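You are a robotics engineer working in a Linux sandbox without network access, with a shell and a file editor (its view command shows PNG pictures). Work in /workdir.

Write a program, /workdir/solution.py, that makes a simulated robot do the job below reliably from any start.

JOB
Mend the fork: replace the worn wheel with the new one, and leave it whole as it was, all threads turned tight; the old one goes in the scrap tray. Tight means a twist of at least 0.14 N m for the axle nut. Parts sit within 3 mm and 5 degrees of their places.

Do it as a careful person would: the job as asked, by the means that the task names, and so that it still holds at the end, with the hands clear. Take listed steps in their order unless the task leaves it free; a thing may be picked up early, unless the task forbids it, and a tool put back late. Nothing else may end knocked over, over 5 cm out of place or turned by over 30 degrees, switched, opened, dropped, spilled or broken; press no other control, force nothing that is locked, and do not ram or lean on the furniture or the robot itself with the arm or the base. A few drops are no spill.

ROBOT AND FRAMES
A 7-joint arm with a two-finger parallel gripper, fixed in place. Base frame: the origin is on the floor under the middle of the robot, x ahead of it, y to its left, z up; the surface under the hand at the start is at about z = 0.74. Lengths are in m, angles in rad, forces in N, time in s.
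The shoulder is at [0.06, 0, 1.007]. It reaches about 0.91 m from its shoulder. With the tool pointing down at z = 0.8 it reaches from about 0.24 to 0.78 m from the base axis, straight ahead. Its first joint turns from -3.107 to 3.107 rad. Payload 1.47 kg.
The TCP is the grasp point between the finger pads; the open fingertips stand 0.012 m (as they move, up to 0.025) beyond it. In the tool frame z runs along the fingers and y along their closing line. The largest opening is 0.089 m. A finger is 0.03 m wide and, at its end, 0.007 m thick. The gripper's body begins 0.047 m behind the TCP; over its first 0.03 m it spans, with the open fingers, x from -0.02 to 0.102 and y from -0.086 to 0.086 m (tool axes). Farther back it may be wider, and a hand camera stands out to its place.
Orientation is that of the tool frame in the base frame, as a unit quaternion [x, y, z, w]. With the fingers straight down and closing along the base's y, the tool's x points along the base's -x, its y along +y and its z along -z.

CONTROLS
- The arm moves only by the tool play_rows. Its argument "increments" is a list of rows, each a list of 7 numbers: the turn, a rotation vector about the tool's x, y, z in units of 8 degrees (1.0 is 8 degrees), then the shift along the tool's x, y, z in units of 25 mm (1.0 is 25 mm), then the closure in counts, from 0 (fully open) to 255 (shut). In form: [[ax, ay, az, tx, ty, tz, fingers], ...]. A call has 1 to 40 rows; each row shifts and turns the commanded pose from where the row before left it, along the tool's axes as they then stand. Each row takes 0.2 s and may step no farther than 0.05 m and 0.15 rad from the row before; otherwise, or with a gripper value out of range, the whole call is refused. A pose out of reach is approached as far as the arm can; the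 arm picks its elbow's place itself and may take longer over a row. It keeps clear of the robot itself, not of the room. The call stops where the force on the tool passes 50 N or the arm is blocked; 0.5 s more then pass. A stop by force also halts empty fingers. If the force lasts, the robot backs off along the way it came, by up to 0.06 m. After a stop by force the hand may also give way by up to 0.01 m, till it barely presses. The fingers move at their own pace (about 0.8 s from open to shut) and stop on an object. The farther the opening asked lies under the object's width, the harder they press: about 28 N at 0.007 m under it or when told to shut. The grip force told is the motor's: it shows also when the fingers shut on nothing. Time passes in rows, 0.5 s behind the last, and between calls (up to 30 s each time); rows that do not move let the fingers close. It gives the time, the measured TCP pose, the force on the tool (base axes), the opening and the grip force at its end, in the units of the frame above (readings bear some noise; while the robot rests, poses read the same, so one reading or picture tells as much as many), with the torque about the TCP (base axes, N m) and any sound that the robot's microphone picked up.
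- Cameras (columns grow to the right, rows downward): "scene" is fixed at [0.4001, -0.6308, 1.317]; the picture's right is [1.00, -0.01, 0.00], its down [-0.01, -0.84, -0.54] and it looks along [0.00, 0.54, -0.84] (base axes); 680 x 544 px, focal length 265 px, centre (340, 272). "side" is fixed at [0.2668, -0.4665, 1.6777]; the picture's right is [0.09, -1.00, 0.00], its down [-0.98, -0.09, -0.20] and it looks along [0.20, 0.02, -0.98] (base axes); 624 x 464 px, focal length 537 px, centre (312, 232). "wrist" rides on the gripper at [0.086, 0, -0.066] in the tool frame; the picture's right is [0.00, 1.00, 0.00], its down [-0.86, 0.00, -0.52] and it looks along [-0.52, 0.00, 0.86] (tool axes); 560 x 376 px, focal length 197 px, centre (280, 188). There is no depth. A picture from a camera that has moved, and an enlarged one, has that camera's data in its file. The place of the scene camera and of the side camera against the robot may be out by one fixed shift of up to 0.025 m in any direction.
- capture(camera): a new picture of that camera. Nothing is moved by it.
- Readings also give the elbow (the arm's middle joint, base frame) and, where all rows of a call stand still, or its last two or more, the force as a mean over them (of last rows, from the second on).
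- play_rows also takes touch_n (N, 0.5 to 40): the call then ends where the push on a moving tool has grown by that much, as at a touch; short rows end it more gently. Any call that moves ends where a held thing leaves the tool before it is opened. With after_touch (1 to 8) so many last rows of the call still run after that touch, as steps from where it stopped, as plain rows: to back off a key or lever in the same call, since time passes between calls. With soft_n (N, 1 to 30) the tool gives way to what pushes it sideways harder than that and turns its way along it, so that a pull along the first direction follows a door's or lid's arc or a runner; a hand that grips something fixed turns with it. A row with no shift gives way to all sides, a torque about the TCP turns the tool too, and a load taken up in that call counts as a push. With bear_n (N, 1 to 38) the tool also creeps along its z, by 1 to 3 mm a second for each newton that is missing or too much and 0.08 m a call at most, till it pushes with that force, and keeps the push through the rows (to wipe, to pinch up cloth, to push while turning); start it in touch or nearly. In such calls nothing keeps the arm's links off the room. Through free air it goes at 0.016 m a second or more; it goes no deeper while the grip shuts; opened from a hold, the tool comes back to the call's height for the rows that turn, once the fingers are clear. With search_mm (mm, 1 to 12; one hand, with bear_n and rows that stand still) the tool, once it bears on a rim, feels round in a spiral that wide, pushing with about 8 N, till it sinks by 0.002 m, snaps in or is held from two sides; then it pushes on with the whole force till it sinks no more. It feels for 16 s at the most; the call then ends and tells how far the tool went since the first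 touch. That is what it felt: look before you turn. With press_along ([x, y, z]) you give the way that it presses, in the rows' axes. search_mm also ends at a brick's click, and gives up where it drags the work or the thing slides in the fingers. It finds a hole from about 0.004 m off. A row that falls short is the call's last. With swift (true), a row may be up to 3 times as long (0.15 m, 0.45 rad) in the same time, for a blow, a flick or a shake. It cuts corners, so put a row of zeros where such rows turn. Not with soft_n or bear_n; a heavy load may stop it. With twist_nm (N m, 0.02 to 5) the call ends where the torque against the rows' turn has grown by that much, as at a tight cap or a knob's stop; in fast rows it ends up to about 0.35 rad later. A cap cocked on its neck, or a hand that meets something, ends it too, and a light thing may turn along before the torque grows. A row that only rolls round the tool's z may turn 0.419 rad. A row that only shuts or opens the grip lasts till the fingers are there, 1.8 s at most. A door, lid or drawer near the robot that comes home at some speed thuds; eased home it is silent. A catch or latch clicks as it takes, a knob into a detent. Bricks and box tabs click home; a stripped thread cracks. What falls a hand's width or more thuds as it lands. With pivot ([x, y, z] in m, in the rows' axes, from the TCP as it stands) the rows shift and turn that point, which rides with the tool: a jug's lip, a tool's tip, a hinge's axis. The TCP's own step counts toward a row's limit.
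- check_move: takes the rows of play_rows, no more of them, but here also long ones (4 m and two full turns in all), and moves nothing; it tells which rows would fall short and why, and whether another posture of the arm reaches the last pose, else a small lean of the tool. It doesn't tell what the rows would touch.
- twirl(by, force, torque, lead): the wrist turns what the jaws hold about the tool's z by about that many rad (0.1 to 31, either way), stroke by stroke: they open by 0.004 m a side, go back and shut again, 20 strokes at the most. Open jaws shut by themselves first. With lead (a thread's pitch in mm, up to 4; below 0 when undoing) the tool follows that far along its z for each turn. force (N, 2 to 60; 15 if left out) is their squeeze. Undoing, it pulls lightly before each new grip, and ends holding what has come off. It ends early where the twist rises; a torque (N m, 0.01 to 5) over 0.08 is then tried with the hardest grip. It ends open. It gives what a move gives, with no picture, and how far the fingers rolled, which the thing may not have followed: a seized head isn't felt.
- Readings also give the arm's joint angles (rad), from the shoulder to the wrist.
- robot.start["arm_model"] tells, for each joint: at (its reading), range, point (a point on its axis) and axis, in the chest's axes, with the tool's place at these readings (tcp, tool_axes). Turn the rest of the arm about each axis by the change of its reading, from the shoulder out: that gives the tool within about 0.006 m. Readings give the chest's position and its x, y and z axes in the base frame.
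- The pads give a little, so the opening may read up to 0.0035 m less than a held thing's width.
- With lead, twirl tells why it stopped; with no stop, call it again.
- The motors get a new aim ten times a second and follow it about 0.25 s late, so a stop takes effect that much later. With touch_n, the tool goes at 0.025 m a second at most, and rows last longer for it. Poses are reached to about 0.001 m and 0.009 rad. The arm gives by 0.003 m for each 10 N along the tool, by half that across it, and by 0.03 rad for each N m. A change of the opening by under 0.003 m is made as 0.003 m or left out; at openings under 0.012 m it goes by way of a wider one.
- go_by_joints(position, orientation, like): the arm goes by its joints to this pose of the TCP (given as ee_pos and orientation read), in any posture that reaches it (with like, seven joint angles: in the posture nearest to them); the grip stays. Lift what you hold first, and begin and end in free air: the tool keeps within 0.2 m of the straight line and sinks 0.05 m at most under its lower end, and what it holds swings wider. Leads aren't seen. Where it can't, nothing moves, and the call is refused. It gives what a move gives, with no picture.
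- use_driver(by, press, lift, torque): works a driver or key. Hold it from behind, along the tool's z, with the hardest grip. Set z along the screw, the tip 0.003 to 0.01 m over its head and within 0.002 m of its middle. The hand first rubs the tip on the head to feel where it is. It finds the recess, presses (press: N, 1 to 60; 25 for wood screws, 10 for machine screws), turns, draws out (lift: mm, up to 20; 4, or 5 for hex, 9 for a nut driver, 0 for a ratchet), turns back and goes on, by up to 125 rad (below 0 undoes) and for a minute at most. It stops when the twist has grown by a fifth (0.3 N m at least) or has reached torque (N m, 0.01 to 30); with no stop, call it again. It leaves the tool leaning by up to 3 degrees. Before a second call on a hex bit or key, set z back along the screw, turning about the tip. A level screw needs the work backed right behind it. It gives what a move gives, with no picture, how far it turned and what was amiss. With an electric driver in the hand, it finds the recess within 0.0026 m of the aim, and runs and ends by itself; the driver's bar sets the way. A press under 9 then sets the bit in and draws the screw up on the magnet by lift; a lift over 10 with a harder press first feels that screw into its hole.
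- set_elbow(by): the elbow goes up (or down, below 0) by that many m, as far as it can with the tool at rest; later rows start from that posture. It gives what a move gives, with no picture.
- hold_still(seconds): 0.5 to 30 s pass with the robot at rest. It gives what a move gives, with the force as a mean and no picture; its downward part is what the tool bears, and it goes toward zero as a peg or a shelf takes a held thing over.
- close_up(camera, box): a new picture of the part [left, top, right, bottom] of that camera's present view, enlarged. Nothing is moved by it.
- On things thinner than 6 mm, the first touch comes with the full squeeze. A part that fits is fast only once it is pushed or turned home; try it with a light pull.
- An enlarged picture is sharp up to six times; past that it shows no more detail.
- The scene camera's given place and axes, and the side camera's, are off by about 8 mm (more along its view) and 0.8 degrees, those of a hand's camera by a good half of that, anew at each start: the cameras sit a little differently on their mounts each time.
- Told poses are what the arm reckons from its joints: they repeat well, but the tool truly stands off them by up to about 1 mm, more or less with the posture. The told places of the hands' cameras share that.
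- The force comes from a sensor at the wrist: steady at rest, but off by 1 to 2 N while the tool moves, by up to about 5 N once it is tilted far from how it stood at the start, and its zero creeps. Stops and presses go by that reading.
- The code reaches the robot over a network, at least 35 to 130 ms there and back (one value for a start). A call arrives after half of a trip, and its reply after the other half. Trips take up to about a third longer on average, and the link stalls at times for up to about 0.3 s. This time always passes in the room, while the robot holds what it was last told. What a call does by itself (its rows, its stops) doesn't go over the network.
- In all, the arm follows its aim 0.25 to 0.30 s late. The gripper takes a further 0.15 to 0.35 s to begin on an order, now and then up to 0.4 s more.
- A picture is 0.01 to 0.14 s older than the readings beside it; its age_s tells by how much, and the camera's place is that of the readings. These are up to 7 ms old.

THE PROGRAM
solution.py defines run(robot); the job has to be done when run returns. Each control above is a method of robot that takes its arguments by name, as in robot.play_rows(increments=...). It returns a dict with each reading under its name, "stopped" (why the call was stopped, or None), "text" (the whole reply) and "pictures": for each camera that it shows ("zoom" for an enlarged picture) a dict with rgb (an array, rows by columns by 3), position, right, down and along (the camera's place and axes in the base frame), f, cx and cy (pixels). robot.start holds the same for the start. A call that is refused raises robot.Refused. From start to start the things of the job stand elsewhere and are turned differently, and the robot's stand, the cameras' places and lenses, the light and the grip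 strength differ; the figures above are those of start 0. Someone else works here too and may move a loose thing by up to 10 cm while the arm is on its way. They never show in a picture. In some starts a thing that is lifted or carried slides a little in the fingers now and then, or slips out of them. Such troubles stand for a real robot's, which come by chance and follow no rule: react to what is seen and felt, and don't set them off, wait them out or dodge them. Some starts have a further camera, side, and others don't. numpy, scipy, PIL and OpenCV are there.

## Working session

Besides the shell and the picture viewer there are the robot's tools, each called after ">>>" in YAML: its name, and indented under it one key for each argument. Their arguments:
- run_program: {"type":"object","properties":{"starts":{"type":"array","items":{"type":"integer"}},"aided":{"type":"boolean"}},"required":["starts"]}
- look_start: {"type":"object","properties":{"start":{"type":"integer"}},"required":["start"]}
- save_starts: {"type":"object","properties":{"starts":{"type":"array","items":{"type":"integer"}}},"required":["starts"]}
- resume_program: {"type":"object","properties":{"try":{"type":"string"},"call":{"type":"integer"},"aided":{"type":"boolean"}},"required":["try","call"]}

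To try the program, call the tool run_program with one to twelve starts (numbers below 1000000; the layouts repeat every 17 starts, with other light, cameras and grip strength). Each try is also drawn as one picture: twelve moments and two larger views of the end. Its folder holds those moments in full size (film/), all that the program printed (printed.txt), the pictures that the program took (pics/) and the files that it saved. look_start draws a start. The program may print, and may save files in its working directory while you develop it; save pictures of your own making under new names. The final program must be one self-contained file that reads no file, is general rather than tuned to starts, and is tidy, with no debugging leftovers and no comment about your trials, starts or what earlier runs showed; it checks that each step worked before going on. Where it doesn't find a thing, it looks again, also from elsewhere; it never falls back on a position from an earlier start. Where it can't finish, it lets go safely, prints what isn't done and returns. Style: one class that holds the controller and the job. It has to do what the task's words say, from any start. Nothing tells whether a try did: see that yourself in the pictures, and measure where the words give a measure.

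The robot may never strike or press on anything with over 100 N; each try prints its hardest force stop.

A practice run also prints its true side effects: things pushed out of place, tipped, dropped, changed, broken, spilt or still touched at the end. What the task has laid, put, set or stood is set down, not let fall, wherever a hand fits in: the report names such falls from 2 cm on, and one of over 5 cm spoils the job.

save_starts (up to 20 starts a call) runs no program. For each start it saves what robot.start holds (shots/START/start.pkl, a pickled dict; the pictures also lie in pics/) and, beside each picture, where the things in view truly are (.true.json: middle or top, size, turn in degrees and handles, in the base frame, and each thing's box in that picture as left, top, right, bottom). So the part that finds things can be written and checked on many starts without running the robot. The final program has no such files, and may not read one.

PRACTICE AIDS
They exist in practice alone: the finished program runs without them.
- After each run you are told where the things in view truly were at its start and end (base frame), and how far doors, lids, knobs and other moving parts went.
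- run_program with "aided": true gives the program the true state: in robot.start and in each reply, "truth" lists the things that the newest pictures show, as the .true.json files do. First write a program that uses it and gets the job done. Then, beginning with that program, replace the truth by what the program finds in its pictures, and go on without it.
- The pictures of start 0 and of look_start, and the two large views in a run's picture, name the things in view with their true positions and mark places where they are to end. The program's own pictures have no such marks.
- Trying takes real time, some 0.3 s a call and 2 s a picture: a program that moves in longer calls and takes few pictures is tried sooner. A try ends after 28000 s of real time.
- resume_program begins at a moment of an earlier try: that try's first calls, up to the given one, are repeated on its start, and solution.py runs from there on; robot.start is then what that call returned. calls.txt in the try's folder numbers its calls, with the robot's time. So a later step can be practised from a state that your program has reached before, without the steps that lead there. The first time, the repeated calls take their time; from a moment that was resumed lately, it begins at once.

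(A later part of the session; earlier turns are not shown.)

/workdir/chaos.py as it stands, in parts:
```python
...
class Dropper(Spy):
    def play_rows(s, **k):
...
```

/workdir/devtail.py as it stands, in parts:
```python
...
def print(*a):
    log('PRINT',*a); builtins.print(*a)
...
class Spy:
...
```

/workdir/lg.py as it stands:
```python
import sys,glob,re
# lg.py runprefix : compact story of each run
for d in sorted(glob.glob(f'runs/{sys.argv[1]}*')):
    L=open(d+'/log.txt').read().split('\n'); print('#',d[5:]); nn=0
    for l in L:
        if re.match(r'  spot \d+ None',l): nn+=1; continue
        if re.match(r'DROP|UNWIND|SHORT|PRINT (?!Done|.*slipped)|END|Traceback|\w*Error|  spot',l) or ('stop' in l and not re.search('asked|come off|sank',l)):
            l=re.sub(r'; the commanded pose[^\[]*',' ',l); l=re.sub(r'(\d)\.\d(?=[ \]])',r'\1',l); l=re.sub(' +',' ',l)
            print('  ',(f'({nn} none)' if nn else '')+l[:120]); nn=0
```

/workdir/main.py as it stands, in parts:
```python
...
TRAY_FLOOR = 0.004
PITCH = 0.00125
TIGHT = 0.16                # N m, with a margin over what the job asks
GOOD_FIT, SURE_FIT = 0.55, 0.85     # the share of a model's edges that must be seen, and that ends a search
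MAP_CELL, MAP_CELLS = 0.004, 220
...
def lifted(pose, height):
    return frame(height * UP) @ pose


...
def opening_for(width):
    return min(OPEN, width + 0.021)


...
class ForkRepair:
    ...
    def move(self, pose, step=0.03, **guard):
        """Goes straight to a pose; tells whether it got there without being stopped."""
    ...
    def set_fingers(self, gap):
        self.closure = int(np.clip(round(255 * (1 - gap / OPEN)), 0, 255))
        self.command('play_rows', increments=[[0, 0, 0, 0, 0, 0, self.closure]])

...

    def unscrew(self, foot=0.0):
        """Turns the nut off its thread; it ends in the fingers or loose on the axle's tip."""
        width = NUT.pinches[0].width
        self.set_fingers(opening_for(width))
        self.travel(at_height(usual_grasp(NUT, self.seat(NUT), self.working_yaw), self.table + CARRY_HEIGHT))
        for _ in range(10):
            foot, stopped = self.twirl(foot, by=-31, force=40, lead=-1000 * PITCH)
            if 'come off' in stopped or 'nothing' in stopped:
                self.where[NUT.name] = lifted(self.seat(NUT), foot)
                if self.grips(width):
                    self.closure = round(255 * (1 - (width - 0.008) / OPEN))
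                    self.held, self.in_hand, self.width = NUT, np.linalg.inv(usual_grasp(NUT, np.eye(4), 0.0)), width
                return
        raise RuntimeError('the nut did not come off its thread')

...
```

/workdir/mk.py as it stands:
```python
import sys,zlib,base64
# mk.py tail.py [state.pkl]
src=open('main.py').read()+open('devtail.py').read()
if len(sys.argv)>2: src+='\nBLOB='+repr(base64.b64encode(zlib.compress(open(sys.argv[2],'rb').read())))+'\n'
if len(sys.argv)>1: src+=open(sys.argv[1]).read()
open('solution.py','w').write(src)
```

>>> run_program:
  starts: [408,409,410,411,412,413,414,415]
  aided: true

```text
start 408: the program ran to its end; ended at 930 s after 344 calls; force stops 0; side effects: none; picture: runs/044_start408/film.png
truly, at the start (base frame, m): new wheel middle [0.554, -0.234, 0.757], turned -13.0 degrees; red fork leg middle [0.47, -0.392, 0.812], turned -90.0 degrees; axle nut middle [0.47, -0.37, 0.824], turned -90.0 degrees; worn wheel middle [0.47, -0.37, 0.789], turned -90.0 degrees; scrap tray top [0.436, -0.581, 0.744], turned -68.0 degrees; roller bearing middle [0.445, -0.02, 0.744], turned 71.0 degrees; shaft nut middle [0.36, -0.015, 0.747], turned -90.0 degrees; orange star wheel middle [0.495, 0.055, 0.747], turned 2.0 degrees; belt pulley middle [0.375, 0.065, 0.748], turned -90.0 degrees; roller shaft middle [0.46, 0.18, 0.83], turned -90.0 degrees
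truly, at the end (base frame, m): new wheel middle [0.47, -0.37, 0.789], turned 63.0 degrees; red fork leg middle [0.47, -0.392, 0.812], turned -90.0 degrees; axle nut middle [0.47, -0.37, 0.824], turned 57.0 degrees; worn wheel middle [0.435, -0.583, 0.761], turned -114.0 degrees; scrap tray top [0.436, -0.581, 0.744], turned -68.0 degrees; scrap tray middle [0.436, -0.581, 0.754], turned -68.0 degrees; fork leaflet middle [0.803, -0.428, 0.873], turned -85.0 degrees
Trying again: the axle nut slipped out of the fingers.
Trying again: the axle nut slipped out of the fingers.
Trying again: the fork leg slipped out of the fingers.
Trying again: the fork leg slipped out of the fingers.
Done: the new wheel is fitted, the nut is home and tight, and the worn wheel lies in the tray.

start 409: the program ran to its end; ended at 794 s after 224 calls; force stops 0; side effects: none; picture: runs/044_start409/film.png
truly, at the start (base frame, m): new wheel middle [0.366, -0.179, 0.757], turned 135.0 degrees; red fork leg middle [0.47, -0.392, 0.812], turned -90.0 degrees; axle nut middle [0.47, -0.37, 0.824], turned -90.0 degrees; worn wheel middle [0.47, -0.37, 0.789], turned -90.0 degrees; scrap tray top [0.336, -0.537, 0.744], turned -101.0 degrees; scrap tray middle [0.336, -0.537, 0.754], turned -101.0 degrees
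truly, at the end (base frame, m): new wheel middle [0.47, -0.369, 0.789], turned -93.0 degrees; red fork leg middle [0.47, -0.392, 0.812], turned -90.0 degrees; axle nut middle [0.47, -0.37, 0.824], turned -53.0 degrees; worn wheel middle [0.334, -0.538, 0.761], turned -134.0 degrees; scrap tray top [0.336, -0.537, 0.744], turned -101.0 degrees; scrap tray middle [0.336, -0.537, 0.754], turned -101.0 degrees
Trying again: the worn wheel slipped out of the fingers.
Trying again: the worn wheel slipped out of the fingers.
Done: the new wheel is fitted, the nut is home and tight, and the worn wheel lies in the tray.

start 410: the program ran to its end; ended at 978 s after 735 calls; force stops 0; side effects: sf nut on the floor; picture: runs/044_start410/film.png
truly, at the start (base frame, m): new wheel middle [0.267, 0.523, 0.757], turned 92.0 degrees; red fork leg middle [0.397, 0.409, 0.812], turned -45.0 degrees; axle nut middle [0.382, 0.424, 0.824], turned -45.0 degrees; worn wheel middle [0.382, 0.424, 0.789], turned -45.0 degrees; scrap tray top [0.49, 0.231, 0.744], turned -48.0 degrees; scrap tray middle [0.49, 0.231, 0.754], turned -48.0 degrees
truly, at the end (base frame, m): new wheel middle [0.382, 0.424, 0.789], turned 9.0 degrees; red fork leg middle [0.397, 0.409, 0.812], turned -45.0 degrees; axle nut middle [-0.128, 0.327, 0.007], turned 103.0 degrees; worn wheel middle [0.491, 0.232, 0.761], turned 88.0 degrees; scrap tray top [0.491, 0.231, 0.744], turned -48.0 degrees; scrap tray middle [0.491, 0.231, 0.754], turned -48.0 degrees; fork leaflet middle [0.581, 0.513, 0.873], turned -46.0 degrees
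Trying again: the fork leg slipped out of the fingers.
Trying again: the worn wheel slipped out of the fingers.
Trying again: the worn wheel slipped out of the fingers.
Trying again: the axle nut slipped out of the fingers.
For now, the axle nut was not found.
For now, the axle nut was not found.
Stopped: the axle nut was not found. Not done: screw the axle nut tight; check the tray and clear the hand.

start 411: the program ran to its end; ended at 909 s after 292 calls; force stops 0; side effects: none; picture: runs/044_start411/film.png
truly, at the start (base frame, m): new wheel middle [0.198, 0.596, 0.757], turned -54.0 degrees; red fork leg middle [0.342, 0.52, 0.812], turned 0.0 degrees; axle nut middle [0.32, 0.52, 0.824], turned 0.0 degrees; worn wheel middle [0.32, 0.52, 0.789], turned 0.0 degrees; scrap tray top [0.548, 0.499, 0.744], turned -18.0 degrees; shaft nut middle [-0.035, 0.41, 0.747], turned 0.0 degrees; orange star wheel middle [-0.105, 0.545, 0.747], turned 92.0 degrees
truly, at the end (base frame, m): new wheel middle [0.321, 0.52, 0.789], turned -61.0 degrees; red fork leg middle [0.343, 0.52, 0.812], turned 0.0 degrees; axle nut middle [0.32, 0.52, 0.824], turned -18.0 degrees; worn wheel middle [0.55, 0.5, 0.761], turned 12.0 degrees; scrap tray top [0.548, 0.499, 0.744], turned -18.0 degrees; scrap tray middle [0.548, 0.499, 0.754], turned -18.0 degrees; fork leaflet middle [0.382, 0.839, 0.873], turned 3.0 degrees
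Trying again: the axle nut slipped out of the fingers.
Trying again: the axle nut slipped out of the fingers.
Trying again: the axle nut slipped out of the fingers.
Done: the new wheel is fitted, the nut is home and tight, and the worn wheel lies in the tray.

start 412: the program ran to its end; ended at 567 s after 41 calls; force stops 0; side effects: none; picture: runs/044_start412/film.png
truly, at the start (base frame, m): new wheel middle [0.105, 0.603, 0.757], turned 10.0 degrees; red fork leg middle [0.242, 0.52, 0.812], turned 0.0 degrees; axle nut middle [0.22, 0.52, 0.824], turned 0.0 degrees; worn wheel middle [0.22, 0.52, 0.789], turned 0.0 degrees; scrap tray top [0.397, 0.478, 0.744], turned -5.0 degrees; scrap tray middle [0.397, 0.478, 0.754], turned -5.0 degrees; shaft nut middle [-0.135, 0.41, 0.747], turned 0.0 degrees
truly, at the end (base frame, m): new wheel middle [0.105, 0.603, 0.757], turned 10.0 degrees; red fork leg middle [0.242, 0.52, 0.812], turned 0.0 degrees; axle nut middle [0.22, 0.52, 0.831], turned -160.0 degrees; worn wheel middle [0.22, 0.52, 0.789], turned 0.0 degrees; scrap tray top [0.397, 0.478, 0.744], turned -5.0 degrees; scrap tray middle [0.397, 0.478, 0.754], turned -5.0 degrees; fork leaflet middle [0.344, 0.788, 0.873], turned -8.0 degrees; roller bearing middle [-0.13, 0.495, 0.744], turned 161.0 degrees; shaft nut middle [-0.135, 0.41, 0.747], turned 0.0 degrees
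Stopped: the nut did not come off its thread. Not done: take the axle nut off; take the fork leg off; put the worn wheel in the scrap tray; fit the new wheel; put the fork leg back; screw the axle nut tight; check the tray and clear the hand.

start 413: the program ran to its end; ended at 849 s after 384 calls; force stops 0; side effects: none; picture: runs/044_start413/film.png
truly, at the start (base frame, m): new wheel middle [0.226, 0.336, 0.757], turned -55.0 degrees; red fork leg middle [0.442, 0.52, 0.812], turned 0.0 degrees; axle nut middle [0.42, 0.52, 0.824], turned 0.0 degrees; worn wheel middle [0.42, 0.52, 0.789], turned 0.0 degrees; scrap tray top [0.648, 0.471, 0.744], turned 8.0 degrees
truly, at the end (base frame, m): new wheel middle [0.42, 0.52, 0.789], turned 90.0 degrees; red fork leg middle [0.443, 0.52, 0.812], turned 0.0 degrees; axle nut middle [0.42, 0.52, 0.824], turned 102.0 degrees; worn wheel middle [0.665, 0.475, 0.761], turned -159.0 degrees; scrap tray top [0.661, 0.471, 0.744], turned 6.0 degrees; scrap tray middle [0.661, 0.471, 0.754], turned 6.0 degrees; fork leaflet middle [0.491, 0.814, 0.873], turned 11.0 degrees
Trying again: the fork leg slipped out of the fingers.
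Trying again: the worn wheel slipped out of the fingers.
Trying again: the fork leg slipped out of the fingers.
Trying again: the axle nut slipped out of the fingers.
Trying again: the axle nut slipped out of the fingers.
Trying again: the axle nut slipped out of the fingers.
Done: the new wheel is fitted, the nut is home and tight, and the worn wheel lies in the tray.

start 414: the program ran to its end; ended at 709 s after 265 calls; force stops 0; side effects: none; picture: runs/044_start414/film.png
truly, at the start (base frame, m): new wheel middle [-0.001, 0.675, 0.757], turned -151.0 degrees; red fork leg middle [0.142, 0.62, 0.812], turned 0.0 degrees; axle nut middle [0.12, 0.62, 0.824], turned 0.0 degrees; worn wheel middle [0.12, 0.62, 0.789], turned 0.0 degrees; scrap tray top [0.307, 0.663, 0.744], turned 19.0 degrees
truly, at the end (base frame, m): new wheel middle [0.12, 0.62, 0.789], turned -148.0 degrees; red fork leg middle [0.143, 0.62, 0.812], turned 0.0 degrees; axle nut middle [0.12, 0.62, 0.824], turned -163.0 degrees; worn wheel middle [0.307, 0.663, 0.761], turned -131.0 degrees; scrap tray top [0.307, 0.663, 0.744], turned 19.0 degrees; scrap tray middle [0.307, 0.663, 0.754], turned 19.0 degrees; fork leaflet middle [0.185, 0.912, 0.873], turned 10.0 degrees
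Trying again: the axle nut slipped out of the fingers.
Trying again: the fork leg slipped out of the fingers.
Trying again: the fork leg slipped out of the fingers.
Trying again: the fork leg slipped out of the fingers.
Done: the new wheel is fitted, the nut is home and tight, and the worn wheel lies in the tray.

start 415: the program ran to its end; ended at 892 s after 357 calls; force stops 0; side effects: none; picture: runs/044_start415/film.png
truly, at the start (base frame, m): new wheel middle [0.37, 0.482, 0.757], turned -19.0 degrees; red fork leg middle [0.52, 0.458, 0.812], turned -90.0 degrees; axle nut middle [0.52, 0.48, 0.824], turned -90.0 degrees; worn wheel middle [0.52, 0.48, 0.789], turned -90.0 degrees; scrap tray top [0.524, 0.275, 0.744], turned -116.0 degrees; teal camp t-shirt middle [0.5, -0.248, 0.766], its own corners (two of the hem, then the upper outer ends) [[0.445, -0.271, 0.746], [0.47, -0.224, 0.742], [0.509, -0.281, 0.741], [0.498, -0.102, 0.747]], the middle of its top edge [0.54, -0.21, 0.742], 20% lying open
truly, at the end (base frame, m): new wheel middle [0.52, 0.48, 0.789], turned 99.0 degrees; red fork leg middle [0.52, 0.458, 0.812], turned -90.0 degrees; axle nut middle [0.52, 0.48, 0.824], turned -83.0 degrees; worn wheel middle [0.524, 0.275, 0.761], turned 94.0 degrees; scrap tray top [0.524, 0.275, 0.744], turned -116.0 degrees; scrap tray middle [0.524, 0.275, 0.754], turned -116.0 degrees; fork leaflet middle [0.783, 0.464, 0.873], turned -91.0 degrees
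Trying again: the axle nut slipped out of the fingers.
Trying again: the axle nut slipped out of the fingers.
Trying again: the fork leg slipped out of the fingers.
Done: the new wheel is fitted, the nut is home and tight, and the worn wheel lies in the tray.
```

```bash
cd /workdir && python lg.py 044 | grep -vE "left the tool|  spot|SHORT"
```

```text
# 044_start408
   DROP 31 axle nut from [-38 -10 135. ] to [-83 -23 8] tilt 180
   DROP 113 axle nut from [-108 -25 85] to [-109 -24 8] tilt 0
   DROP 153 fork leg from [ -5 -119 134] to [ 1 -85. 6] tilt 0
   DROP 172 fork leg from [ 0 -83 154] to [ 0 -67. 11] tilt 8
   END 344 929 27.231518687 elbow 1.0091 wound 1.1
# 044_start409
    stop 27 twirl None it turns too hard, or the strokes slip, at about 0.30 N m [0.4699, -0.3697, 0.8525] [-0.1, 0.2, 0]
   DROP 74 worn wheel from [ -0 -0 116] to [ 0 -0 48] tilt 0
   DROP 103 worn wheel from [ -0 0 135] to [ 0 5 97] tilt 22
   UNWIND 160 was 2.33 [-0.96, 0.005, 0.225, 1.684, 0.002, 1.452, 0.002]
   END 224 794 18.399537204 elbow 1.1911 wound 0.85
# 044_start410
   DROP 51 fork leg from [ 54 -150 115] to [ 45. -219 4] tilt 180
   DROP 107 worn wheel from [110 -29 139] to [-110 -222 16] tilt 0
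   (2 none) spot 142 [-111 -221 0] y45 t0 cpu0.4
   DROP 154 worn wheel from [-111. -221. 96] to [-112. -222 16] tilt 0
   DROP 249 axle nut from [ -0 -0 134] to [-291 -430 -733] tilt 180
   (15 none)PRINT For now, the axle nut was not found.
   (15 none)PRINT For now, the axle nut was not found.
   (15 none)PRINT Stopped: the axle nut was not found. Not done: screw the axle nut tight; check the tray and clear the hand.
   END 735 977 91.805661665 elbow 1.2089 wound 1.44
# 044_start411
    stop 27 twirl None it turns too hard, or the strokes slip, at about 0.31 N m [0.3204, 0.52, 0.8523] [0.1, 0.3, -0]
   DROP 35 axle nut from [-97 -26 135] to [ -50 -101 7] tilt 180
   DROP 226 axle nut from [-110 -29 71] to [-109 -31 7] tilt 0
   DROP 245 axle nut from [-110 -32 105] to [-109 -31 7] tilt 0
   END 292 908 17.287949532 elbow 1.0983 wound 0.96
# 044_start412
    stop 27 twirl None it turns too hard, or the strokes slip, at about 0.33 N m [0.2198, 0.5198, 0.8542] [-0.9, 0.2, -0]
    stop 29 twirl None it turns too hard, or the strokes slip, at about 0.32 N m [0.2203, 0.5201, 0.8537] [-0.3, 0.2, -0]
    stop 31 twirl None it turns too hard, or the strokes slip, at about 0.31 N m [0.2201, 0.5194, 0.8551] [-0.4, 0.1, -0]
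    stop 33 twirl None it turns too hard, or the strokes slip, at about 0.32 N m [0.2202, 0.5205, 0.8546] [-0.3, -0.2, -0]
    stop 35 twirl None it turns too hard, or the strokes slip, at about 0.30 N m [0.2203, 0.5198, 0.8538] [-0.2, 0.0, 0]
    stop 39 twirl None it turns too hard, or the strokes slip, at about 0.30 N m [0.2201, 0.52, 0.8543] [-0.2, 0.0, -0]
   PRINT Stopped: the nut did not come off its thread. Not done: take the axle nut off; take the fork leg off; put the worn
   END 41 566 8.215314145 elbow 1.226 wound 1.02
# 044_start413
   DROP 48 fork leg from [ 23 -0 125] to [20 0 71] tilt 1
   DROP 88 worn wheel from [205. -42. 139.] to [163 -30 37] tilt 41
   DROP 194 fork leg from [ -4 -119 133] to [ -11. -111 4] tilt 0
   DROP 235 axle nut from [-109 0 134] to [-110 33 6] tilt 180
   END 384 848 29.103311097 elbow 1.073 wound 1.26
# 044_start414
   DROP 31 axle nut from [-91 -38. 135] to [-69 -37 7] tilt 0
   DROP 70 fork leg from [ 23 -0. 135] to [23 -0 72] tilt 1
   DROP 89 fork leg from [ 24. -0 126] to [23 -0 72] tilt 1
   DROP 111 fork leg from [ -4 -120 106] to [ -21. -119 5] tilt 0
   END 265 709 14.449184295 elbow 1.0831 wound 0.94
# 044_start415
   DROP 29 axle nut from [ -94 -104 135] to [ -92 -102 6] tilt 0
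   DROP 48 axle nut from [ -93 -103 134] to [-104 -17 6] tilt 0
   DROP 109 fork leg from [ 84 -85 135] to [ 42 -91 4] tilt 180
   END 357 891 15.330897763 elbow 1.0759 wound 0.86
```

```bash
cd /workdir && cut -c1-200 runs/044_start412/log.txt | sed -n 7,40p; for s in 409 411; do grep -A9 "== .* unscrew" runs/044_start$s/log.txt | grep -E "twirl" | cut -c1-160; done; cat runs/044_start412/calls.txt | sed -n 17,30p
```

```text
  feel_nut 17 0.0021 cpu0.0
  corr [-1.6  3.9 -0.5] [-39.7  14.9  13. ] fork [219.6 519.8 739.9] 0.5013138576736466 {'new wheel': '[-114.6   83.9   -0.2] y-0.5 t0.0', 'scrap tray': '[179.4 -41.   -0.2] y174.8 t0.0'}
== 17 34s unscrew 
    twirl 21 -13.456 [0.2202, 0.5197, 0.8465] 0.0389 [-0.5, 0.2, -0.1] [0.22, 0.52, 0.826]
    twirl 23 -13.09 [0.2201, 0.5204, 0.8493] 0.0389 [-0.6, 0.0, -0.2] [0.22, 0.52, 0.829]
    twirl 25 -12.566 [0.22, 0.52, 0.8521] 0.0389 [-0.7, 0.5, -0.2] [0.22, 0.52, 0.831]
    stop 27 twirl None it turns too hard, or the strokes slip, at about 0.33 N m [0.2198, 0.5198, 0.8542] [-0.9, 0.2, -0.3]
    twirl 27 -3.613 [0.2198, 0.5198, 0.8542] 0.0389 [-0.9, 0.2, -0.3] [0.22, 0.52, 0.831]
    stop 29 twirl None it turns too hard, or the strokes slip, at about 0.32 N m [0.2203, 0.5201, 0.8537] [-0.3, 0.2, -0.2]
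    twirl 29 -3.787 [0.2203, 0.5201, 0.8537] 0.0389 [-0.3, 0.2, -0.2] [0.22, 0.52, 0.831]
    stop 31 twirl None it turns too hard, or the strokes slip, at about 0.31 N m [0.2201, 0.5194, 0.8551] [-0.4, 0.1, -0.1]
    twirl 31 -3.63 [0.2201, 0.5194, 0.8551] 0.0389 [-0.4, 0.1, -0.1] [0.22, 0.52, 0.831]
    stop 33 twirl None it turns too hard, or the strokes slip, at about 0.32 N m [0.2202, 0.5205, 0.8546] [-0.3, -0.2, -0.3]
    twirl 33 -3.805 [0.2202, 0.5205, 0.8546] 0.0389 [-0.3, -0.2, -0.3] [0.22, 0.52, 0.831]
    stop 35 twirl None it turns too hard, or the strokes slip, at about 0.30 N m [0.2203, 0.5198, 0.8538] [-0.2, 0.0, 0.1]
    twirl 35 -3.805 [0.2203, 0.5198, 0.8538] 0.0389 [-0.2, 0.0, 0.1] [0.22, 0.52, 0.831]
    twirl 37 -5.986 [0.2201, 0.5198, 0.8558] 0.0389 [-0.3, 0.0, -0.1] [0.22, 0.52, 0.831]
    stop 39 twirl None it turns too hard, or the strokes slip, at about 0.30 N m [0.2201, 0.52, 0.8543] [-0.2, 0.0, -0.3]
    twirl 39 -4.992 [0.2201, 0.52, 0.8543] 0.0389 [-0.2, 0.0, -0.3] [0.22, 0.52, 0.831]
PRINT Stopped: the nut did not come off its thread. Not done: take the axle nut off; take the fork leg off; put the worn wheel in the scrap tray; fit the new wheel; put the fork leg back; screw the ax
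END 41 566.8 8.215314145 elbow 1.226 wound 1.02
    twirl 21 -13.09 [0.4702, -0.3697, 0.8472] 0.0388 [-0.2, 0.0, 0.0] [0.47, -0.37, 0.826]
    twirl 23 -12.566 [0.4701, -0.3701, 0.8498] 0.0388 [-0.2, 0.2, 0.0] [0.47, -0.37, 0.829]
    twirl 25 -12.566 [0.4701, -0.3697, 0.8532] 0.0388 [-0.1, 0.0, 0.3] [0.47, -0.37, 0.831]
    stop 27 twirl None it turns too hard, or the strokes slip, at about 0.30 N m [0.4699, -0.3697, 0.8525] [-0.1, 0.2, 0.2]
    twirl 27 -3.194 [0.4699, -0.3697, 0.8525] 0.0388 [-0.1, 0.2, 0.2] [0.47, -0.37, 0.831]
    twirl 29 -7.435 [0.4706, -0.3696, 0.8539] 0.0388 [-0.1, -0.1, 0.3] [0.47, -0.37, 0.831]
    stop 31 twirl None it has come off its thread and is still held [0.4707, -0.3699, 0.8598] [-0.1, 0.2, -0.6]
    twirl 31 -4.014 [0.4707, -0.3699, 0.8598] 0.026 [-0.1, 0.2, -0.6] [0.471, -0.37, 0.837]
    twirl 21 -13.806 [0.3203, 0.5199, 0.8475] 0.0389 [0.0, 0.1, -0.3] [0.32, 0.52, 0.827]
    twirl 23 -12.566 [0.3202, 0.5192, 0.8498] 0.0389 [-0.1, 0.0, -0.2] [0.32, 0.52, 0.829]
    twirl 25 -12.566 [0.3201, 0.519, 0.8524] 0.0389 [0.1, 0.0, -0.3] [0.32, 0.52, 0.831]
    stop 27 twirl None it turns too hard, or the strokes slip, at about 0.31 N m [0.3204, 0.52, 0.8523] [0.1, 0.3, -0.2]
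    twirl 27 -3.63 [0.3204, 0.52, 0.8523] 0.0389 [0.1, 0.3, -0.2] [0.32, 0.52, 0.831]
    twirl 29 -5.585 [0.3206, 0.5196, 0.8542] 0.0389 [0.1, 0.1, 0.0] [0.32, 0.52, 0.831]
    stop 31 twirl None it has come off its thread and is still held [0.3201, 0.5195, 0.8585] [0.2, 0.0, -0.7]
    twirl 31 -8.919 [0.3201, 0.5195, 0.8585] 0.0259 [0.2, 0.0, -0.7] [0.32, 0.52, 0.836]
17 34.1 s play_rows
18 36.0 s play_rows
19 36.8 s play_rows
20 39.6 s play_rows
21 108.5 s twirl
22 109.2 s play_rows
23 171.5 s twirl
24 172.2 s play_rows
25 235.5 s twirl
26 236.3 s play_rows
27 283.4 s twirl
28 284.2 s play_rows
29 321.7 s twirl
30 322.4 s play_rows
```

```bash
cd /workdir && for d in runs/03[689]_* runs/04[134]_*; do echo "$(basename $d) $(sed -n '/== .* unscrew/,/== .* transfer/p' $d/log.txt | grep -E '^    twirl' | awk '{gsub(/\]/,"",$6); printf "%s@%s ",$3,$6}') $(grep -c 'too hard' $d/log.txt) $(grep -m1 corr $d/log.txt | sed -E 's/.*fork (\[[^]]*\]).*/\1/')"; done
```

```text
036_start10399 -13.09@0.847 -12.566@0.8491 -12.566@0.8568  0 [ 519.8 -470.   739.9]
036_start11410 -13.282@0.8464 -13.09@0.8501 -12.566@0.8517 -7.33@0.8583  0 [321.1 519.1 739. ]
036_start12421 -14.504@0.847 -12.566@0.8498 -12.566@0.8573  0 [311.1 565.2 739.8]
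036_start1300 -13.788@0.8461 -13.09@0.8502 -12.566@0.8559  0 [452.2 354.5 739.7]
036_start2311 -13.107@0.8475 -12.566@0.8503 -12.566@0.8528 -3.142@0.8582  0 [ 470.6 -369.3  740.7]
036_start3322 -14.504@0.8468 -12.915@0.8509 -12.566@0.8578  0 [519.4 479.9 740.1]
036_start4333 -14.504@0.8476 -13.09@0.8502 -12.566@0.8566  0 [469.5 430.8 740. ]
036_start5344 -13.98@0.8479 -12.566@0.8495 -12.741@0.8576  0 [119.5 619.2 739.8]
036_start6355 -15.027@0.8456 -12.566@0.8486 -12.566@0.8565  0 [469.2 429.4 738.6]
036_start7366 -13.107@0.8474 -12.915@0.8508 -12.566@0.8562  0 [420.4 519.  739.8]
036_start8377 -13.456@0.8482 -12.566@0.8495 -12.566@0.8569  0 [700.2 176.4 740.2]
036_start9388 -13.456@0.8471 -13.09@0.8511 -12.566@0.8574  0 [220.3 519.1 739.7]
038_start300 -14.155@0.8473 -12.915@0.8493 -12.566@0.8575  0 [310.7 565.8 739.4]
038_start301 -12.933@0.846 -12.741@0.8501 -12.566@0.8579  0 [ 519.6 -469.1  740.2]
038_start302 -13.282@0.8474 -12.741@0.8509 -12.566@0.8525 -4.59@0.8525 -7.54@0.8591  1 [700.  176.8 740. ]
038_start303 -15.027@0.8484 -12.566@0.8526 -12.566@0.8589  0 [470.2 430.8 741.6]
038_start304 -14.504@0.8473 -13.09@0.8493 -12.566@0.8567  0 [469.7 430.2 740. ]
038_start305 -12.933@0.8474 -12.741@0.8499 -12.566@0.8522 -3.142@0.8568  0 [ 470.3 -370.4  740. ]
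038_start306 -12.933@0.8468 -12.741@0.8493 -12.566@0.8529 -5.568@0.8529 -8.447@0.8593  0 [ 470.3 -369.   739.8]
038_start307 -13.09@0.8469 -12.566@0.8495 -12.566@0.8515 -3.142@0.8567  0 [ 469.7 -369.7  740. ]
038_start308 -13.788@0.8469 -13.265@0.8501 -12.566@0.8519 -4.276@0.8529 -9.041@0.8607  1 [381.6 424.1 739.6]
038_start309 -13.806@0.8469 -12.566@0.8496 -12.566@0.8574  0 [319.3 520.1 740. ]
038_start310 -13.456@0.8469 -13.09@0.8493 -12.566@0.8578  0 [219.6 520.4 739.7]
038_start311 -13.107@0.8467 -12.915@0.8489 -12.566@0.8569  0 [419.8 519.6 739.7]
039_start106078 -15.027@0.8484 -12.566@0.8504 -12.566@0.8525 -6.248@0.8539 -4.189@0.8602  0 [471.3 429.8 740.2]
039_start217081 -13.631@0.8467 -13.265@0.8492 -12.566@0.8573  0 [452.4 354.4 739.7]
039_start328096 -13.265@0.8468 -12.741@0.8492 -12.566@0.8566  0 [700.2 176.9 739.9]
039_start40012 -14.504@0.8462 -12.566@0.8484 -12.566@0.8573  0 [311.7 565.2 739.5]
039_start439105 -13.107@0.8462 -12.566@0.8487 -12.566@0.8563  0 [ 519.2 -469.6  739.1]
039_start51027 -15.027@0.8477 -12.566@0.8492 -12.566@0.8561  0 [470.4 431.  739.7]
039_start540113 -13.98@0.8472 -12.566@0.8498 -12.566@0.8579  0 [120.4 620.9 739.7]
039_start62038 -13.107@0.8468 -12.915@0.8496 -12.566@0.8562  0 [421.  519.6 739.6]
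039_start651128 -14.504@0.846 -12.566@0.8497 -12.566@0.8567  0 [311.  566.3 740. ]
039_start73041 -12.933@0.847 -12.741@0.8504 -12.566@0.8515 -4.171@0.8575  0 [ 470.2 -370.2  739.7]
039_start84059 -14.504@0.8473 -12.566@0.8498 -12.566@0.857  0 [311.8 566.8 740.6]
039_start95063 -12.933@0.8473 -12.741@0.8491 -12.566@0.853 -3.142@0.8565  0 [ 470.6 -369.3  739.9]
041_start400 -13.107@0.8471 -12.566@0.8485 -12.566@0.8517 -8.343@0.8572  0 [ 469.5 -369.8  739.2]
041_start401 -15.027@0.8473 -12.566@0.851 -12.566@0.8578  0 [470.4 430.  739.8]
041_start402 -14.504@0.848 -12.566@0.8498 -12.566@0.858  0 [310.2 565.2 740.1]
041_start403 -13.107@0.8464 -12.566@0.8492 -12.566@0.8517 -4.171@0.8568  0 [ 519.5 -469.4  740. ]
041_start404 -13.107@0.8481 -12.915@0.8501 -12.566@0.8574  0 [700.4 177.8 740.6]
041_start405 -15.027@0.8482 -12.566@0.8501 -12.566@0.856  0 [468.7 430.5 739.6]
041_start406 -15.027@0.8471 -12.566@0.8494 -12.566@0.8574  0 [469.9 430.9 740.1]
041_start407 -13.107@0.8474 -12.566@0.8496 -12.566@0.8532 -12.566@0.8544 -6.772@0.8548 -4.189@0.8596  1 [ 470.7 -368.4  740. ]
043_start402 -14.504@0.8474 -12.566@0.8502 -12.566@0.8573  0 [310.2 565.1 740.1]
043_start406 -15.027@0.8474 -12.566@0.8508 -12.566@0.8568  0 [469.8 430.9 740.1]
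043_start52 -12.933@0.8478 -12.741@0.8503 -12.566@0.8524 -5.585@0.8527 -3.84@0.8585  0 [ 469.7 -369.3  739.9]
043_start55 -13.98@0.8476 -12.566@0.8508 -12.566@0.8581  0 [220.1 519.6 739.9]
043_start58 -14.853@0.8468 -12.566@0.8508 -12.566@0.8572  0 [521.5 479.7 740.1]
043_start60 -13.107@0.8463 -12.566@0.8486 -12.566@0.8574  0 [ 469.3 -368.8  739.7]
044_start408 -12.933@0.8459 -12.741@0.8488 -12.566@0.8523 -6.248@0.8567  0 [ 471.  -369.2  738.9]
044_start409 -13.09@0.8472 -12.566@0.8498 -12.566@0.8532 -3.194@0.8525 -7.435@0.8539 -4.014@0.8598  1 [ 470.5 -369.7  740.2]
044_start410 -13.98@0.848 -16.232@0.8513 -9.425@0.8579  0 [382.4 425.1 740.2]
044_start411 -13.806@0.8475 -12.566@0.8498 -12.566@0.8524 -3.63@0.8523 -5.585@0.8542 -8.919@0.8585  1 [319.1 519.7 739.6]
044_start412 -13.456@0.8465 -13.09@0.8493 -12.566@0.8521 -3.613@0.8542 -3.787@0.8537 -3.63@0.8551 -3.805@0.8546 -3.805@0.8538 -5.986@0.8558 -4.992@0.8543  6 [219.6 519.8 739.9]
044_start413 -12.933@0.8467 -13.09@0.85 -12.566@0.8582  0 [421.1 519.6 740.3]
044_start414 -13.963@0.8484 -12.741@0.8515 -12.566@0.8536 -3.142@0.858  0 [118.8 620.8 739.9]
044_start415 -14.678@0.8479 -12.741@0.8504 -12.566@0.8574  0 [519.4 481.  740.7]
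```

```bash
cd /workdir && cat > tl.py <<'EOF'

def run(robot):
    s=Spy(robot); r=robot.start
    def show(tag,r):
        t=s.T.get('axle nut',{})
        print(tag,np.array(r['ee_pos'])*1000,'j7',r['joint angles'][6],'gap',r['finger_gap'],'F',r['force'],'T',r['torque'],r['stopped'] and r['stopped'][:30],t.get('centre'),t.get('tilt'),t.get('turn'))
    show('start',r); print(r['text']); print(s.T.get('axle nut'))
    c=204
    r=s.play_rows(increments=[[0]*6+[c]]); show('shut',r)
    for k in range(3):
        r=s.play_rows(increments=[[0,0,0,0,0,-0.04,c]],touch_n=10); show('pull',r)
    for k in range(10):
        r=s.play_rows(increments=[[0,0,-2.5,0,0,-0.003,c]]); show('roll',r)
    for k in range(3):
        r=s.play_rows(increments=[[0,0,0,0,0,-0.08,c]],touch_n=10); show('pull',r)
EOF
python mk.py tl.py
```

```text
(no output)
```

>>> resume_program:
  try: "044_start412"
  call: 25
  aided: true

```text
start 412: the program ran to its end; ended at 253 s after 17 calls; force stops 0; side effects: sf nut is still touched; picture: runs/045_start412/film.png
truly, at the start (base frame, m): new wheel middle [0.105, 0.603, 0.757], turned 10.0 degrees; red fork leg middle [0.242, 0.52, 0.812], turned 0.0 degrees; axle nut middle [0.22, 0.52, 0.824], turned 0.0 degrees; worn wheel middle [0.22, 0.52, 0.789], turned 0.0 degrees; scrap tray top [0.397, 0.478, 0.744], turned -5.0 degrees; scrap tray middle [0.397, 0.478, 0.754], turned -5.0 degrees; shaft nut middle [-0.135, 0.41, 0.747], turned 0.0 degrees
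truly, at the end (base frame, m): new wheel middle [0.105, 0.603, 0.757], turned 10.0 degrees; red fork leg middle [0.242, 0.52, 0.812], turned 0.0 degrees; axle nut middle [0.22, 0.52, 0.84], turned 104.0 degrees; worn wheel middle [0.22, 0.52, 0.789], turned 0.0 degrees; scrap tray top [0.397, 0.478, 0.744], turned -5.0 degrees; scrap tray middle [0.397, 0.478, 0.754], turned -5.0 degrees; fork leaflet middle [0.344, 0.788, 0.873], turned -8.0 degrees; roller bearing middle [-0.13, 0.495, 0.744], turned 161.0 degrees; shaft nut middle [-0.135, 0.41, 0.747], turned 0.0 degrees; orange star wheel middle [-0.205, 0.545, 0.747], turned 92.0 degrees
0.38]
torque: [-0.07, -0.11, 0.0]
finger_gap: 0.0389
gripper_force: 0.0
joint angles: [0.408, 0.635, 1.018, 1.859, -0.646, 1.023, -2.836]
elbow: [0.2219, 0.119, 1.2272]
chest position: [-0.0, -0.0001, 1.0071]
chest axes: [[1.0, 0.0, 0.0], [0.0, 1.0, 0.0], [0.0, 0.0, 1.0]]
fingers rolled: -12.566
strokes: 5
{'name': 'axle nut', 'centre': [0.22, 0.52, 0.831], 'size': [0.026, 0.026, 0.013], 'yaw': 71.0, 'tilt': 0, 'foot_top_z': [0.825, 0.838]}
shut [220.1 520.  851.9] j7 -2.836 gap 0.0255 F [-0.8, 0.3, -0.2] T [-0.04, -0.08, 0.0] None [0.22, 0.52, 0.831] 0 None
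pull [220.1 520.  852. ] j7 -2.836 gap 0.0255 F [-0.8, -0.1, -0.1] T [0.0, -0.12, 0.01] None [0.22, 0.52, 0.831] 0 None
pull [220.  520.3 854.4] j7 -2.838 gap 0.0255 F [-0.5, 0.2, -0.6] T [-0.03, -0.08, -0.01] None [0.22, 0.52, 0.834] 0 None
pull [220.  520.3 854.4] j7 -2.838 gap 0.0255 F [-0.5, 0.4, -0.6] T [-0.05, -0.08, -0.01] None [0.22, 0.52, 0.834] 0 None
roll [219.9 519.9 854.9] j7 -3.063 gap 0.0259 F [-0.3, 0.0, -0.6] T [0.01, -0.05, -0.01] None [0.22, 0.52, 0.834] 1 None
roll [220.2 519.7 855.2] j7 -3.063 gap 0.0255 F [-0.6, 0.2, -0.5] T [-0.02, -0.09, 0.0] None [0.22, 0.52, 0.834] 0 None
roll [219.9 519.7 855.3] j7 -3.063 gap 0.0255 F [-0.6, 0.4, -0.4] T [-0.05, -0.1, -0.01] None [0.22, 0.52, 0.834] 0 None
roll [219.8 519.7 855.2] j7 -3.063 gap 0.0255 F [-0.5, 0.1, -0.6] T [-0.01, -0.09, 0.0] None [0.22, 0.52, 0.834] 0 None
roll [219.9 519.7 855.2] j7 -3.063 gap 0.0255 F [-0.5, 0.2, -0.5] T [-0.02, -0.08, -0.01] None [0.22, 0.52, 0.834] 0 None
roll [219.9 519.7 855.3] j7 -3.063 gap 0.0255 F [-0.7, 0.2, -0.5] T [-0.01, -0.11, 0.0] None [0.22, 0.52, 0.834] 0 None
roll [219.9 519.7 855.3] j7 -3.063 gap 0.0255 F [-0.6, 0.3, -0.6] T [-0.04, -0.1, 0.0] None [0.22, 0.52, 0.834] 0 None
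roll [219.9 519.7 855.3] j7 -3.063 gap 0.0255 F [-0.4, 0.3, -0.6] T [-0.04, -0.08, -0.01] None [0.22, 0.52, 0.834] 0 None
roll [219.9 519.7 855.2] j7 -3.063 gap 0.0255 F [-0.6, 0.1, -0.4] T [-0.01, -0.1, -0.01] None [0.22, 0.52, 0.834] 0 None
roll [219.9 519.7 855.2] j7 -3.063 gap 0.0255 F [-0.5, 0.3, -0.5] T [-0.03, -0.08, -0.01] None [0.22, 0.52, 0.834] 0 None
pull [220.1 519.6 857. ] j7 -3.063 gap 0.0255 F [-0.6, 0.2, -0.6] T [-0.02, -0.08, -0.01] None [0.22, 0.52, 0.836] 0 None
pull [219.7 519.8 859.1] j7 -3.063 gap 0.0255 F [-0.3, 0.4, -0.7] T [-0.06, -0.05, -0.01] None [0.22, 0.52, 0.838] 0 None
pull [220.  519.7 860.8] j7 -3.063 gap 0.0255 F [-0.5, 0.3, -0.5] T [-0.03, -0.08, 0.0] None [0.22, 0.52, 0.84] 0 None
```

```bash
cd /workdir && cat > tl.py <<'EOF'

def run(robot):
    s=Spy(robot); r=robot.start
    def show(tag,r):
        t=s.T.get('axle nut',{})
        print(tag,np.array(r['ee_pos'])*1000,'j7',r['joint angles'][6],'gap',r['finger_gap'],'F',r['force'],'T',r['torque'],r['stopped'] and r['stopped'][:30],t.get('centre'),t.get('tilt'),t.get('yaw'))
    show('start',r)
    c=204
    r=s.play_rows(increments=[[0]*6+[c]]); show('shut',r)
    r=s.play_rows(increments=[[0,0,0,0,0,-0.08,c]]*3,touch_n=6); show('pull',r)
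    r=s.play_rows(increments=[[0,0,0,0,0,-0.08,c]]*3,touch_n=12); show('pull',r)
EOF
python mk.py tl.py
```

```text
(no output)
```

>>> resume_program:
  try: "044_start412"
  call: 27
  aided: true

```text
start 412: the program ran to its end; ended at 287 s after 3 calls; force stops 0; side effects: sf nut is still touched; picture: runs/046_start412/film.png
truly, at the start (base frame, m): new wheel middle [0.105, 0.603, 0.757], turned 10.0 degrees; red fork leg middle [0.242, 0.52, 0.812], turned 0.0 degrees; axle nut middle [0.22, 0.52, 0.824], turned 0.0 degrees; worn wheel middle [0.22, 0.52, 0.789], turned 0.0 degrees; scrap tray top [0.397, 0.478, 0.744], turned -5.0 degrees; scrap tray middle [0.397, 0.478, 0.754], turned -5.0 degrees; shaft nut middle [-0.135, 0.41, 0.747], turned 0.0 degrees
truly, at the end (base frame, m): new wheel middle [0.105, 0.603, 0.757], turned 10.0 degrees; red fork leg middle [0.242, 0.52, 0.812], turned 0.0 degrees; axle nut middle [0.22, 0.52, 0.838], turned 69.0 degrees; worn wheel middle [0.22, 0.52, 0.789], turned 0.0 degrees; scrap tray top [0.397, 0.478, 0.744], turned -5.0 degrees; scrap tray middle [0.397, 0.478, 0.754], turned -5.0 degrees; fork leaflet middle [0.344, 0.788, 0.873], turned -8.0 degrees; roller bearing middle [-0.13, 0.495, 0.744], turned 161.0 degrees; shaft nut middle [-0.135, 0.41, 0.747], turned 0.0 degrees; orange star wheel middle [-0.205, 0.545, 0.747], turned 92.0 degrees
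start [220.1 519.6 853.9] j7 0.141 gap 0.0389 F [-0.9, 0.2, -0.3] T [-0.02, -0.13, 0.0] it turns too hard, or the stro [0.22, 0.52, 0.831] 0 69.0
shut [220.2 519.6 853.9] j7 0.141 gap 0.0259 F [-0.6, 0.1, -0.1] T [-0.02, -0.1, -0.02] None [0.22, 0.52, 0.831] 0 69.0
pull [220.1 519.6 853.9] j7 0.14 gap 0.0259 F [-0.6, 0.1, -0.2] T [-0.03, -0.09, 0.01] stopped in row 3: the force on [0.22, 0.52, 0.831] 0 69.0
pull [220.  519.5 860.4] j7 0.136 gap 0.0259 F [-0.7, 0.1, -0.6] T [-0.01, -0.09, 0.01] None [0.22, 0.52, 0.838] 0 69.0
```

>>> resume_program:
  try: "044_start412"
  call: 33
  aided: true

```text
start 412: the program ran to its end; ended at 403 s after 3 calls; force stops 0; side effects: sf nut is still touched; picture: runs/047_start412/film.png
truly, at the start (base frame, m): new wheel middle [0.105, 0.603, 0.757], turned 10.0 degrees; red fork leg middle [0.242, 0.52, 0.812], turned 0.0 degrees; axle nut middle [0.22, 0.52, 0.824], turned 0.0 degrees; worn wheel middle [0.22, 0.52, 0.789], turned 0.0 degrees; scrap tray top [0.397, 0.478, 0.744], turned -5.0 degrees; scrap tray middle [0.397, 0.478, 0.754], turned -5.0 degrees; shaft nut middle [-0.135, 0.41, 0.747], turned 0.0 degrees
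truly, at the end (base frame, m): new wheel middle [0.105, 0.603, 0.757], turned 10.0 degrees; red fork leg middle [0.242, 0.52, 0.812], turned 0.0 degrees; axle nut middle [0.22, 0.52, 0.838], turned 69.0 degrees; worn wheel middle [0.22, 0.52, 0.789], turned 0.0 degrees; scrap tray top [0.397, 0.478, 0.744], turned -5.0 degrees; scrap tray middle [0.397, 0.478, 0.754], turned -5.0 degrees; fork leaflet middle [0.344, 0.788, 0.873], turned -8.0 degrees; roller bearing middle [-0.13, 0.495, 0.744], turned 161.0 degrees; shaft nut middle [-0.135, 0.41, 0.747], turned 0.0 degrees; orange star wheel middle [-0.205, 0.545, 0.747], turned 92.0 degrees
start [220.4 520.5 854.3] j7 0.086 gap 0.0389 F [-0.3, -0.2, -0.3] T [0.05, -0.02, 0.01] it turns too hard, or the stro [0.22, 0.52, 0.831] 0 69.0
shut [220.4 520.5 854.3] j7 0.084 gap 0.0255 F [-0.3, -0.1, -0.2] T [0.02, -0.02, 0.02] None [0.22, 0.52, 0.831] 0 69.0
pull [220.4 520.5 854.3] j7 0.086 gap 0.0255 F [-0.4, -0.3, -0.4] T [0.05, -0.03, 0.0] stopped in row 3: the force on [0.22, 0.52, 0.831] 0 69.0
pull [219.9 520.2 860.8] j7 0.08 gap 0.0255 F [-0.3, 0.0, -0.5] T [0.01, -0.02, 0.0] None [0.22, 0.52, 0.838] 0 69.0
```

>>> resume_program:
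  try: "044_start412"
  call: 23
  aided: true

```text
start 412: the program ran to its end; ended at 175 s after 3 calls; force stops 0; side effects: sf nut is still touched; picture: runs/048_start412/film.png
truly, at the start (base frame, m): new wheel middle [0.105, 0.603, 0.757], turned 10.0 degrees; red fork leg middle [0.242, 0.52, 0.812], turned 0.0 degrees; axle nut middle [0.22, 0.52, 0.824], turned 0.0 degrees; worn wheel middle [0.22, 0.52, 0.789], turned 0.0 degrees; scrap tray top [0.397, 0.478, 0.744], turned -5.0 degrees; scrap tray middle [0.397, 0.478, 0.754], turned -5.0 degrees; shaft nut middle [-0.135, 0.41, 0.747], turned 0.0 degrees
truly, at the end (base frame, m): new wheel middle [0.105, 0.603, 0.757], turned 10.0 degrees; red fork leg middle [0.242, 0.52, 0.812], turned 0.0 degrees; axle nut middle [0.22, 0.52, 0.829], turned 73.0 degrees; worn wheel middle [0.22, 0.52, 0.789], turned 0.0 degrees; scrap tray top [0.397, 0.478, 0.744], turned -5.0 degrees; scrap tray middle [0.397, 0.478, 0.754], turned -5.0 degrees; fork leaflet middle [0.344, 0.788, 0.873], turned -8.0 degrees; roller bearing middle [-0.13, 0.495, 0.744], turned 161.0 degrees; shaft nut middle [-0.135, 0.41, 0.747], turned 0.0 degrees; orange star wheel middle [-0.205, 0.545, 0.747], turned 92.0 degrees
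start [220.3 520.4 849.1] j7 -2.873 gap 0.0389 F [-0.6, 0.0, -0.2] T [-0.01, -0.08, -0.01] None [0.22, 0.52, 0.829] 0 73.0
shut [220.3 520.4 849.2] j7 -2.873 gap 0.0255 F [-0.6, 0.0, -0.2] T [-0.01, -0.08, 0.0] None [0.22, 0.52, 0.829] 0 72.0
pull [220.3 520.4 849.2] j7 -2.873 gap 0.0255 F [-0.7, 0.0, 0.0] T [-0.01, -0.08, -0.01] stopped in row 3: the force on [0.22, 0.52, 0.829] 0 73.0
pull [220.3 520.4 849.2] j7 -2.873 gap 0.0255 F [-0.7, 0.3, -0.2] T [-0.03, -0.07, -0.01] stopped in row 3: the force on [0.22, 0.52, 0.829] 0 73.0
```

```bash
cd /workdir && cat runs/04[5678]_start412/log.txt | grep -iE "sound|crack" ; grep -il "crack" runs/04[5678]_start412/* 2>/dev/null; cp main.py main_v6.py; cat > ed15.py <<'EOF'
s=open('main.py').read()
def rep(a,b):
    global s
    assert s.count(a)==1,(s.count(a),a); s=s.replace(a,b)
rep("""PITCH = 0.00125
""","""PITCH = 0.00125
LAST_TURN = 0.0065          # from this height over its seat on, the nut may be off its thread
""")
rep("""    def unscrew(self, foot=0.0):
""","""    def pulls_free(self, width):
        \"\"\"Tries the nut with a light pull; it stays in the fingers only if it comes.\"\"\"
        self.set_fingers(width - 0.008)
        if self.move(lifted(self.aim, 0.01), step=0.002, touch_n=12):
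            return True
        self.set_fingers(opening_for(width))
        return False

    def unscrew(self, foot=0.0):
""")
rep("""            if 'come off' in stopped or 'nothing' in stopped:
""","""            if 'come off' in stopped or 'nothing' in stopped or foot > LAST_TURN and self.pulls_free(width):
""")
open('main.py','w').write(s)
EOF
python ed15.py && awk 'length>120' main.py; sed -n '/    def twirl/,/    def remove_nut/p' main.py; python mk.py
```

```text
runs/045_start412/solution.py
runs/046_start412/solution.py
runs/047_start412/solution.py
runs/048_start412/solution.py
    def twirl(self, foot, **arguments):
        """Turns the nut, whose foot is at this height over its seat; gives its new height and why it stopped."""
        self.move(usual_grasp(NUT, lifted(self.seat(NUT), foot), yaw_of(self.aim)), step=0.003, touch_n=10)
        stopped = self.command('twirl', **arguments) or ''
        self.aim = self.tool
        self.closure = round(255 * (1 - self.reading['finger_gap'] / OPEN))
        foot -= self.reading['fingers rolled'] * PITCH / (2 * np.pi)
        return float(np.clip(foot, 0, AXLE_TOP - NUT.seat)), stopped

    def pulls_free(self, width):
        """Tries the nut with a light pull; it stays in the fingers only if it comes."""
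        self.set_fingers(width - 0.008)
        if self.move(lifted(self.aim, 0.01), step=0.002, touch_n=12):
            return True
        self.set_fingers(opening_for(width))
        return False

    def unscrew(self, foot=0.0):
        """Turns the nut off its thread; it ends in the fingers or loose on the axle's tip."""
        width = NUT.pinches[0].width
        self.set_fingers(opening_for(width))
        self.travel(at_height(usual_grasp(NUT, self.seat(NUT), self.working_yaw), self.table + CARRY_HEIGHT))
        for _ in range(10):
            foot, stopped = self.twirl(foot, by=-31, force=40, lead=-1000 * PITCH)
            if 'come off' in stopped or 'nothing' in stopped or foot > LAST_TURN and self.pulls_free(width):
                self.where[NUT.name] = lifted(self.seat(NUT), foot)
                if self.grips(width):
                    self.closure = round(255 * (1 - (width - 0.008) / OPEN))
                    self.held, self.in_hand, self.width = NUT, np.linalg.inv(usual_grasp(NUT, np.eye(4), 0.0)), width
                return
        raise RuntimeError('the nut did not come off its thread')

    def remove_nut(self):
```

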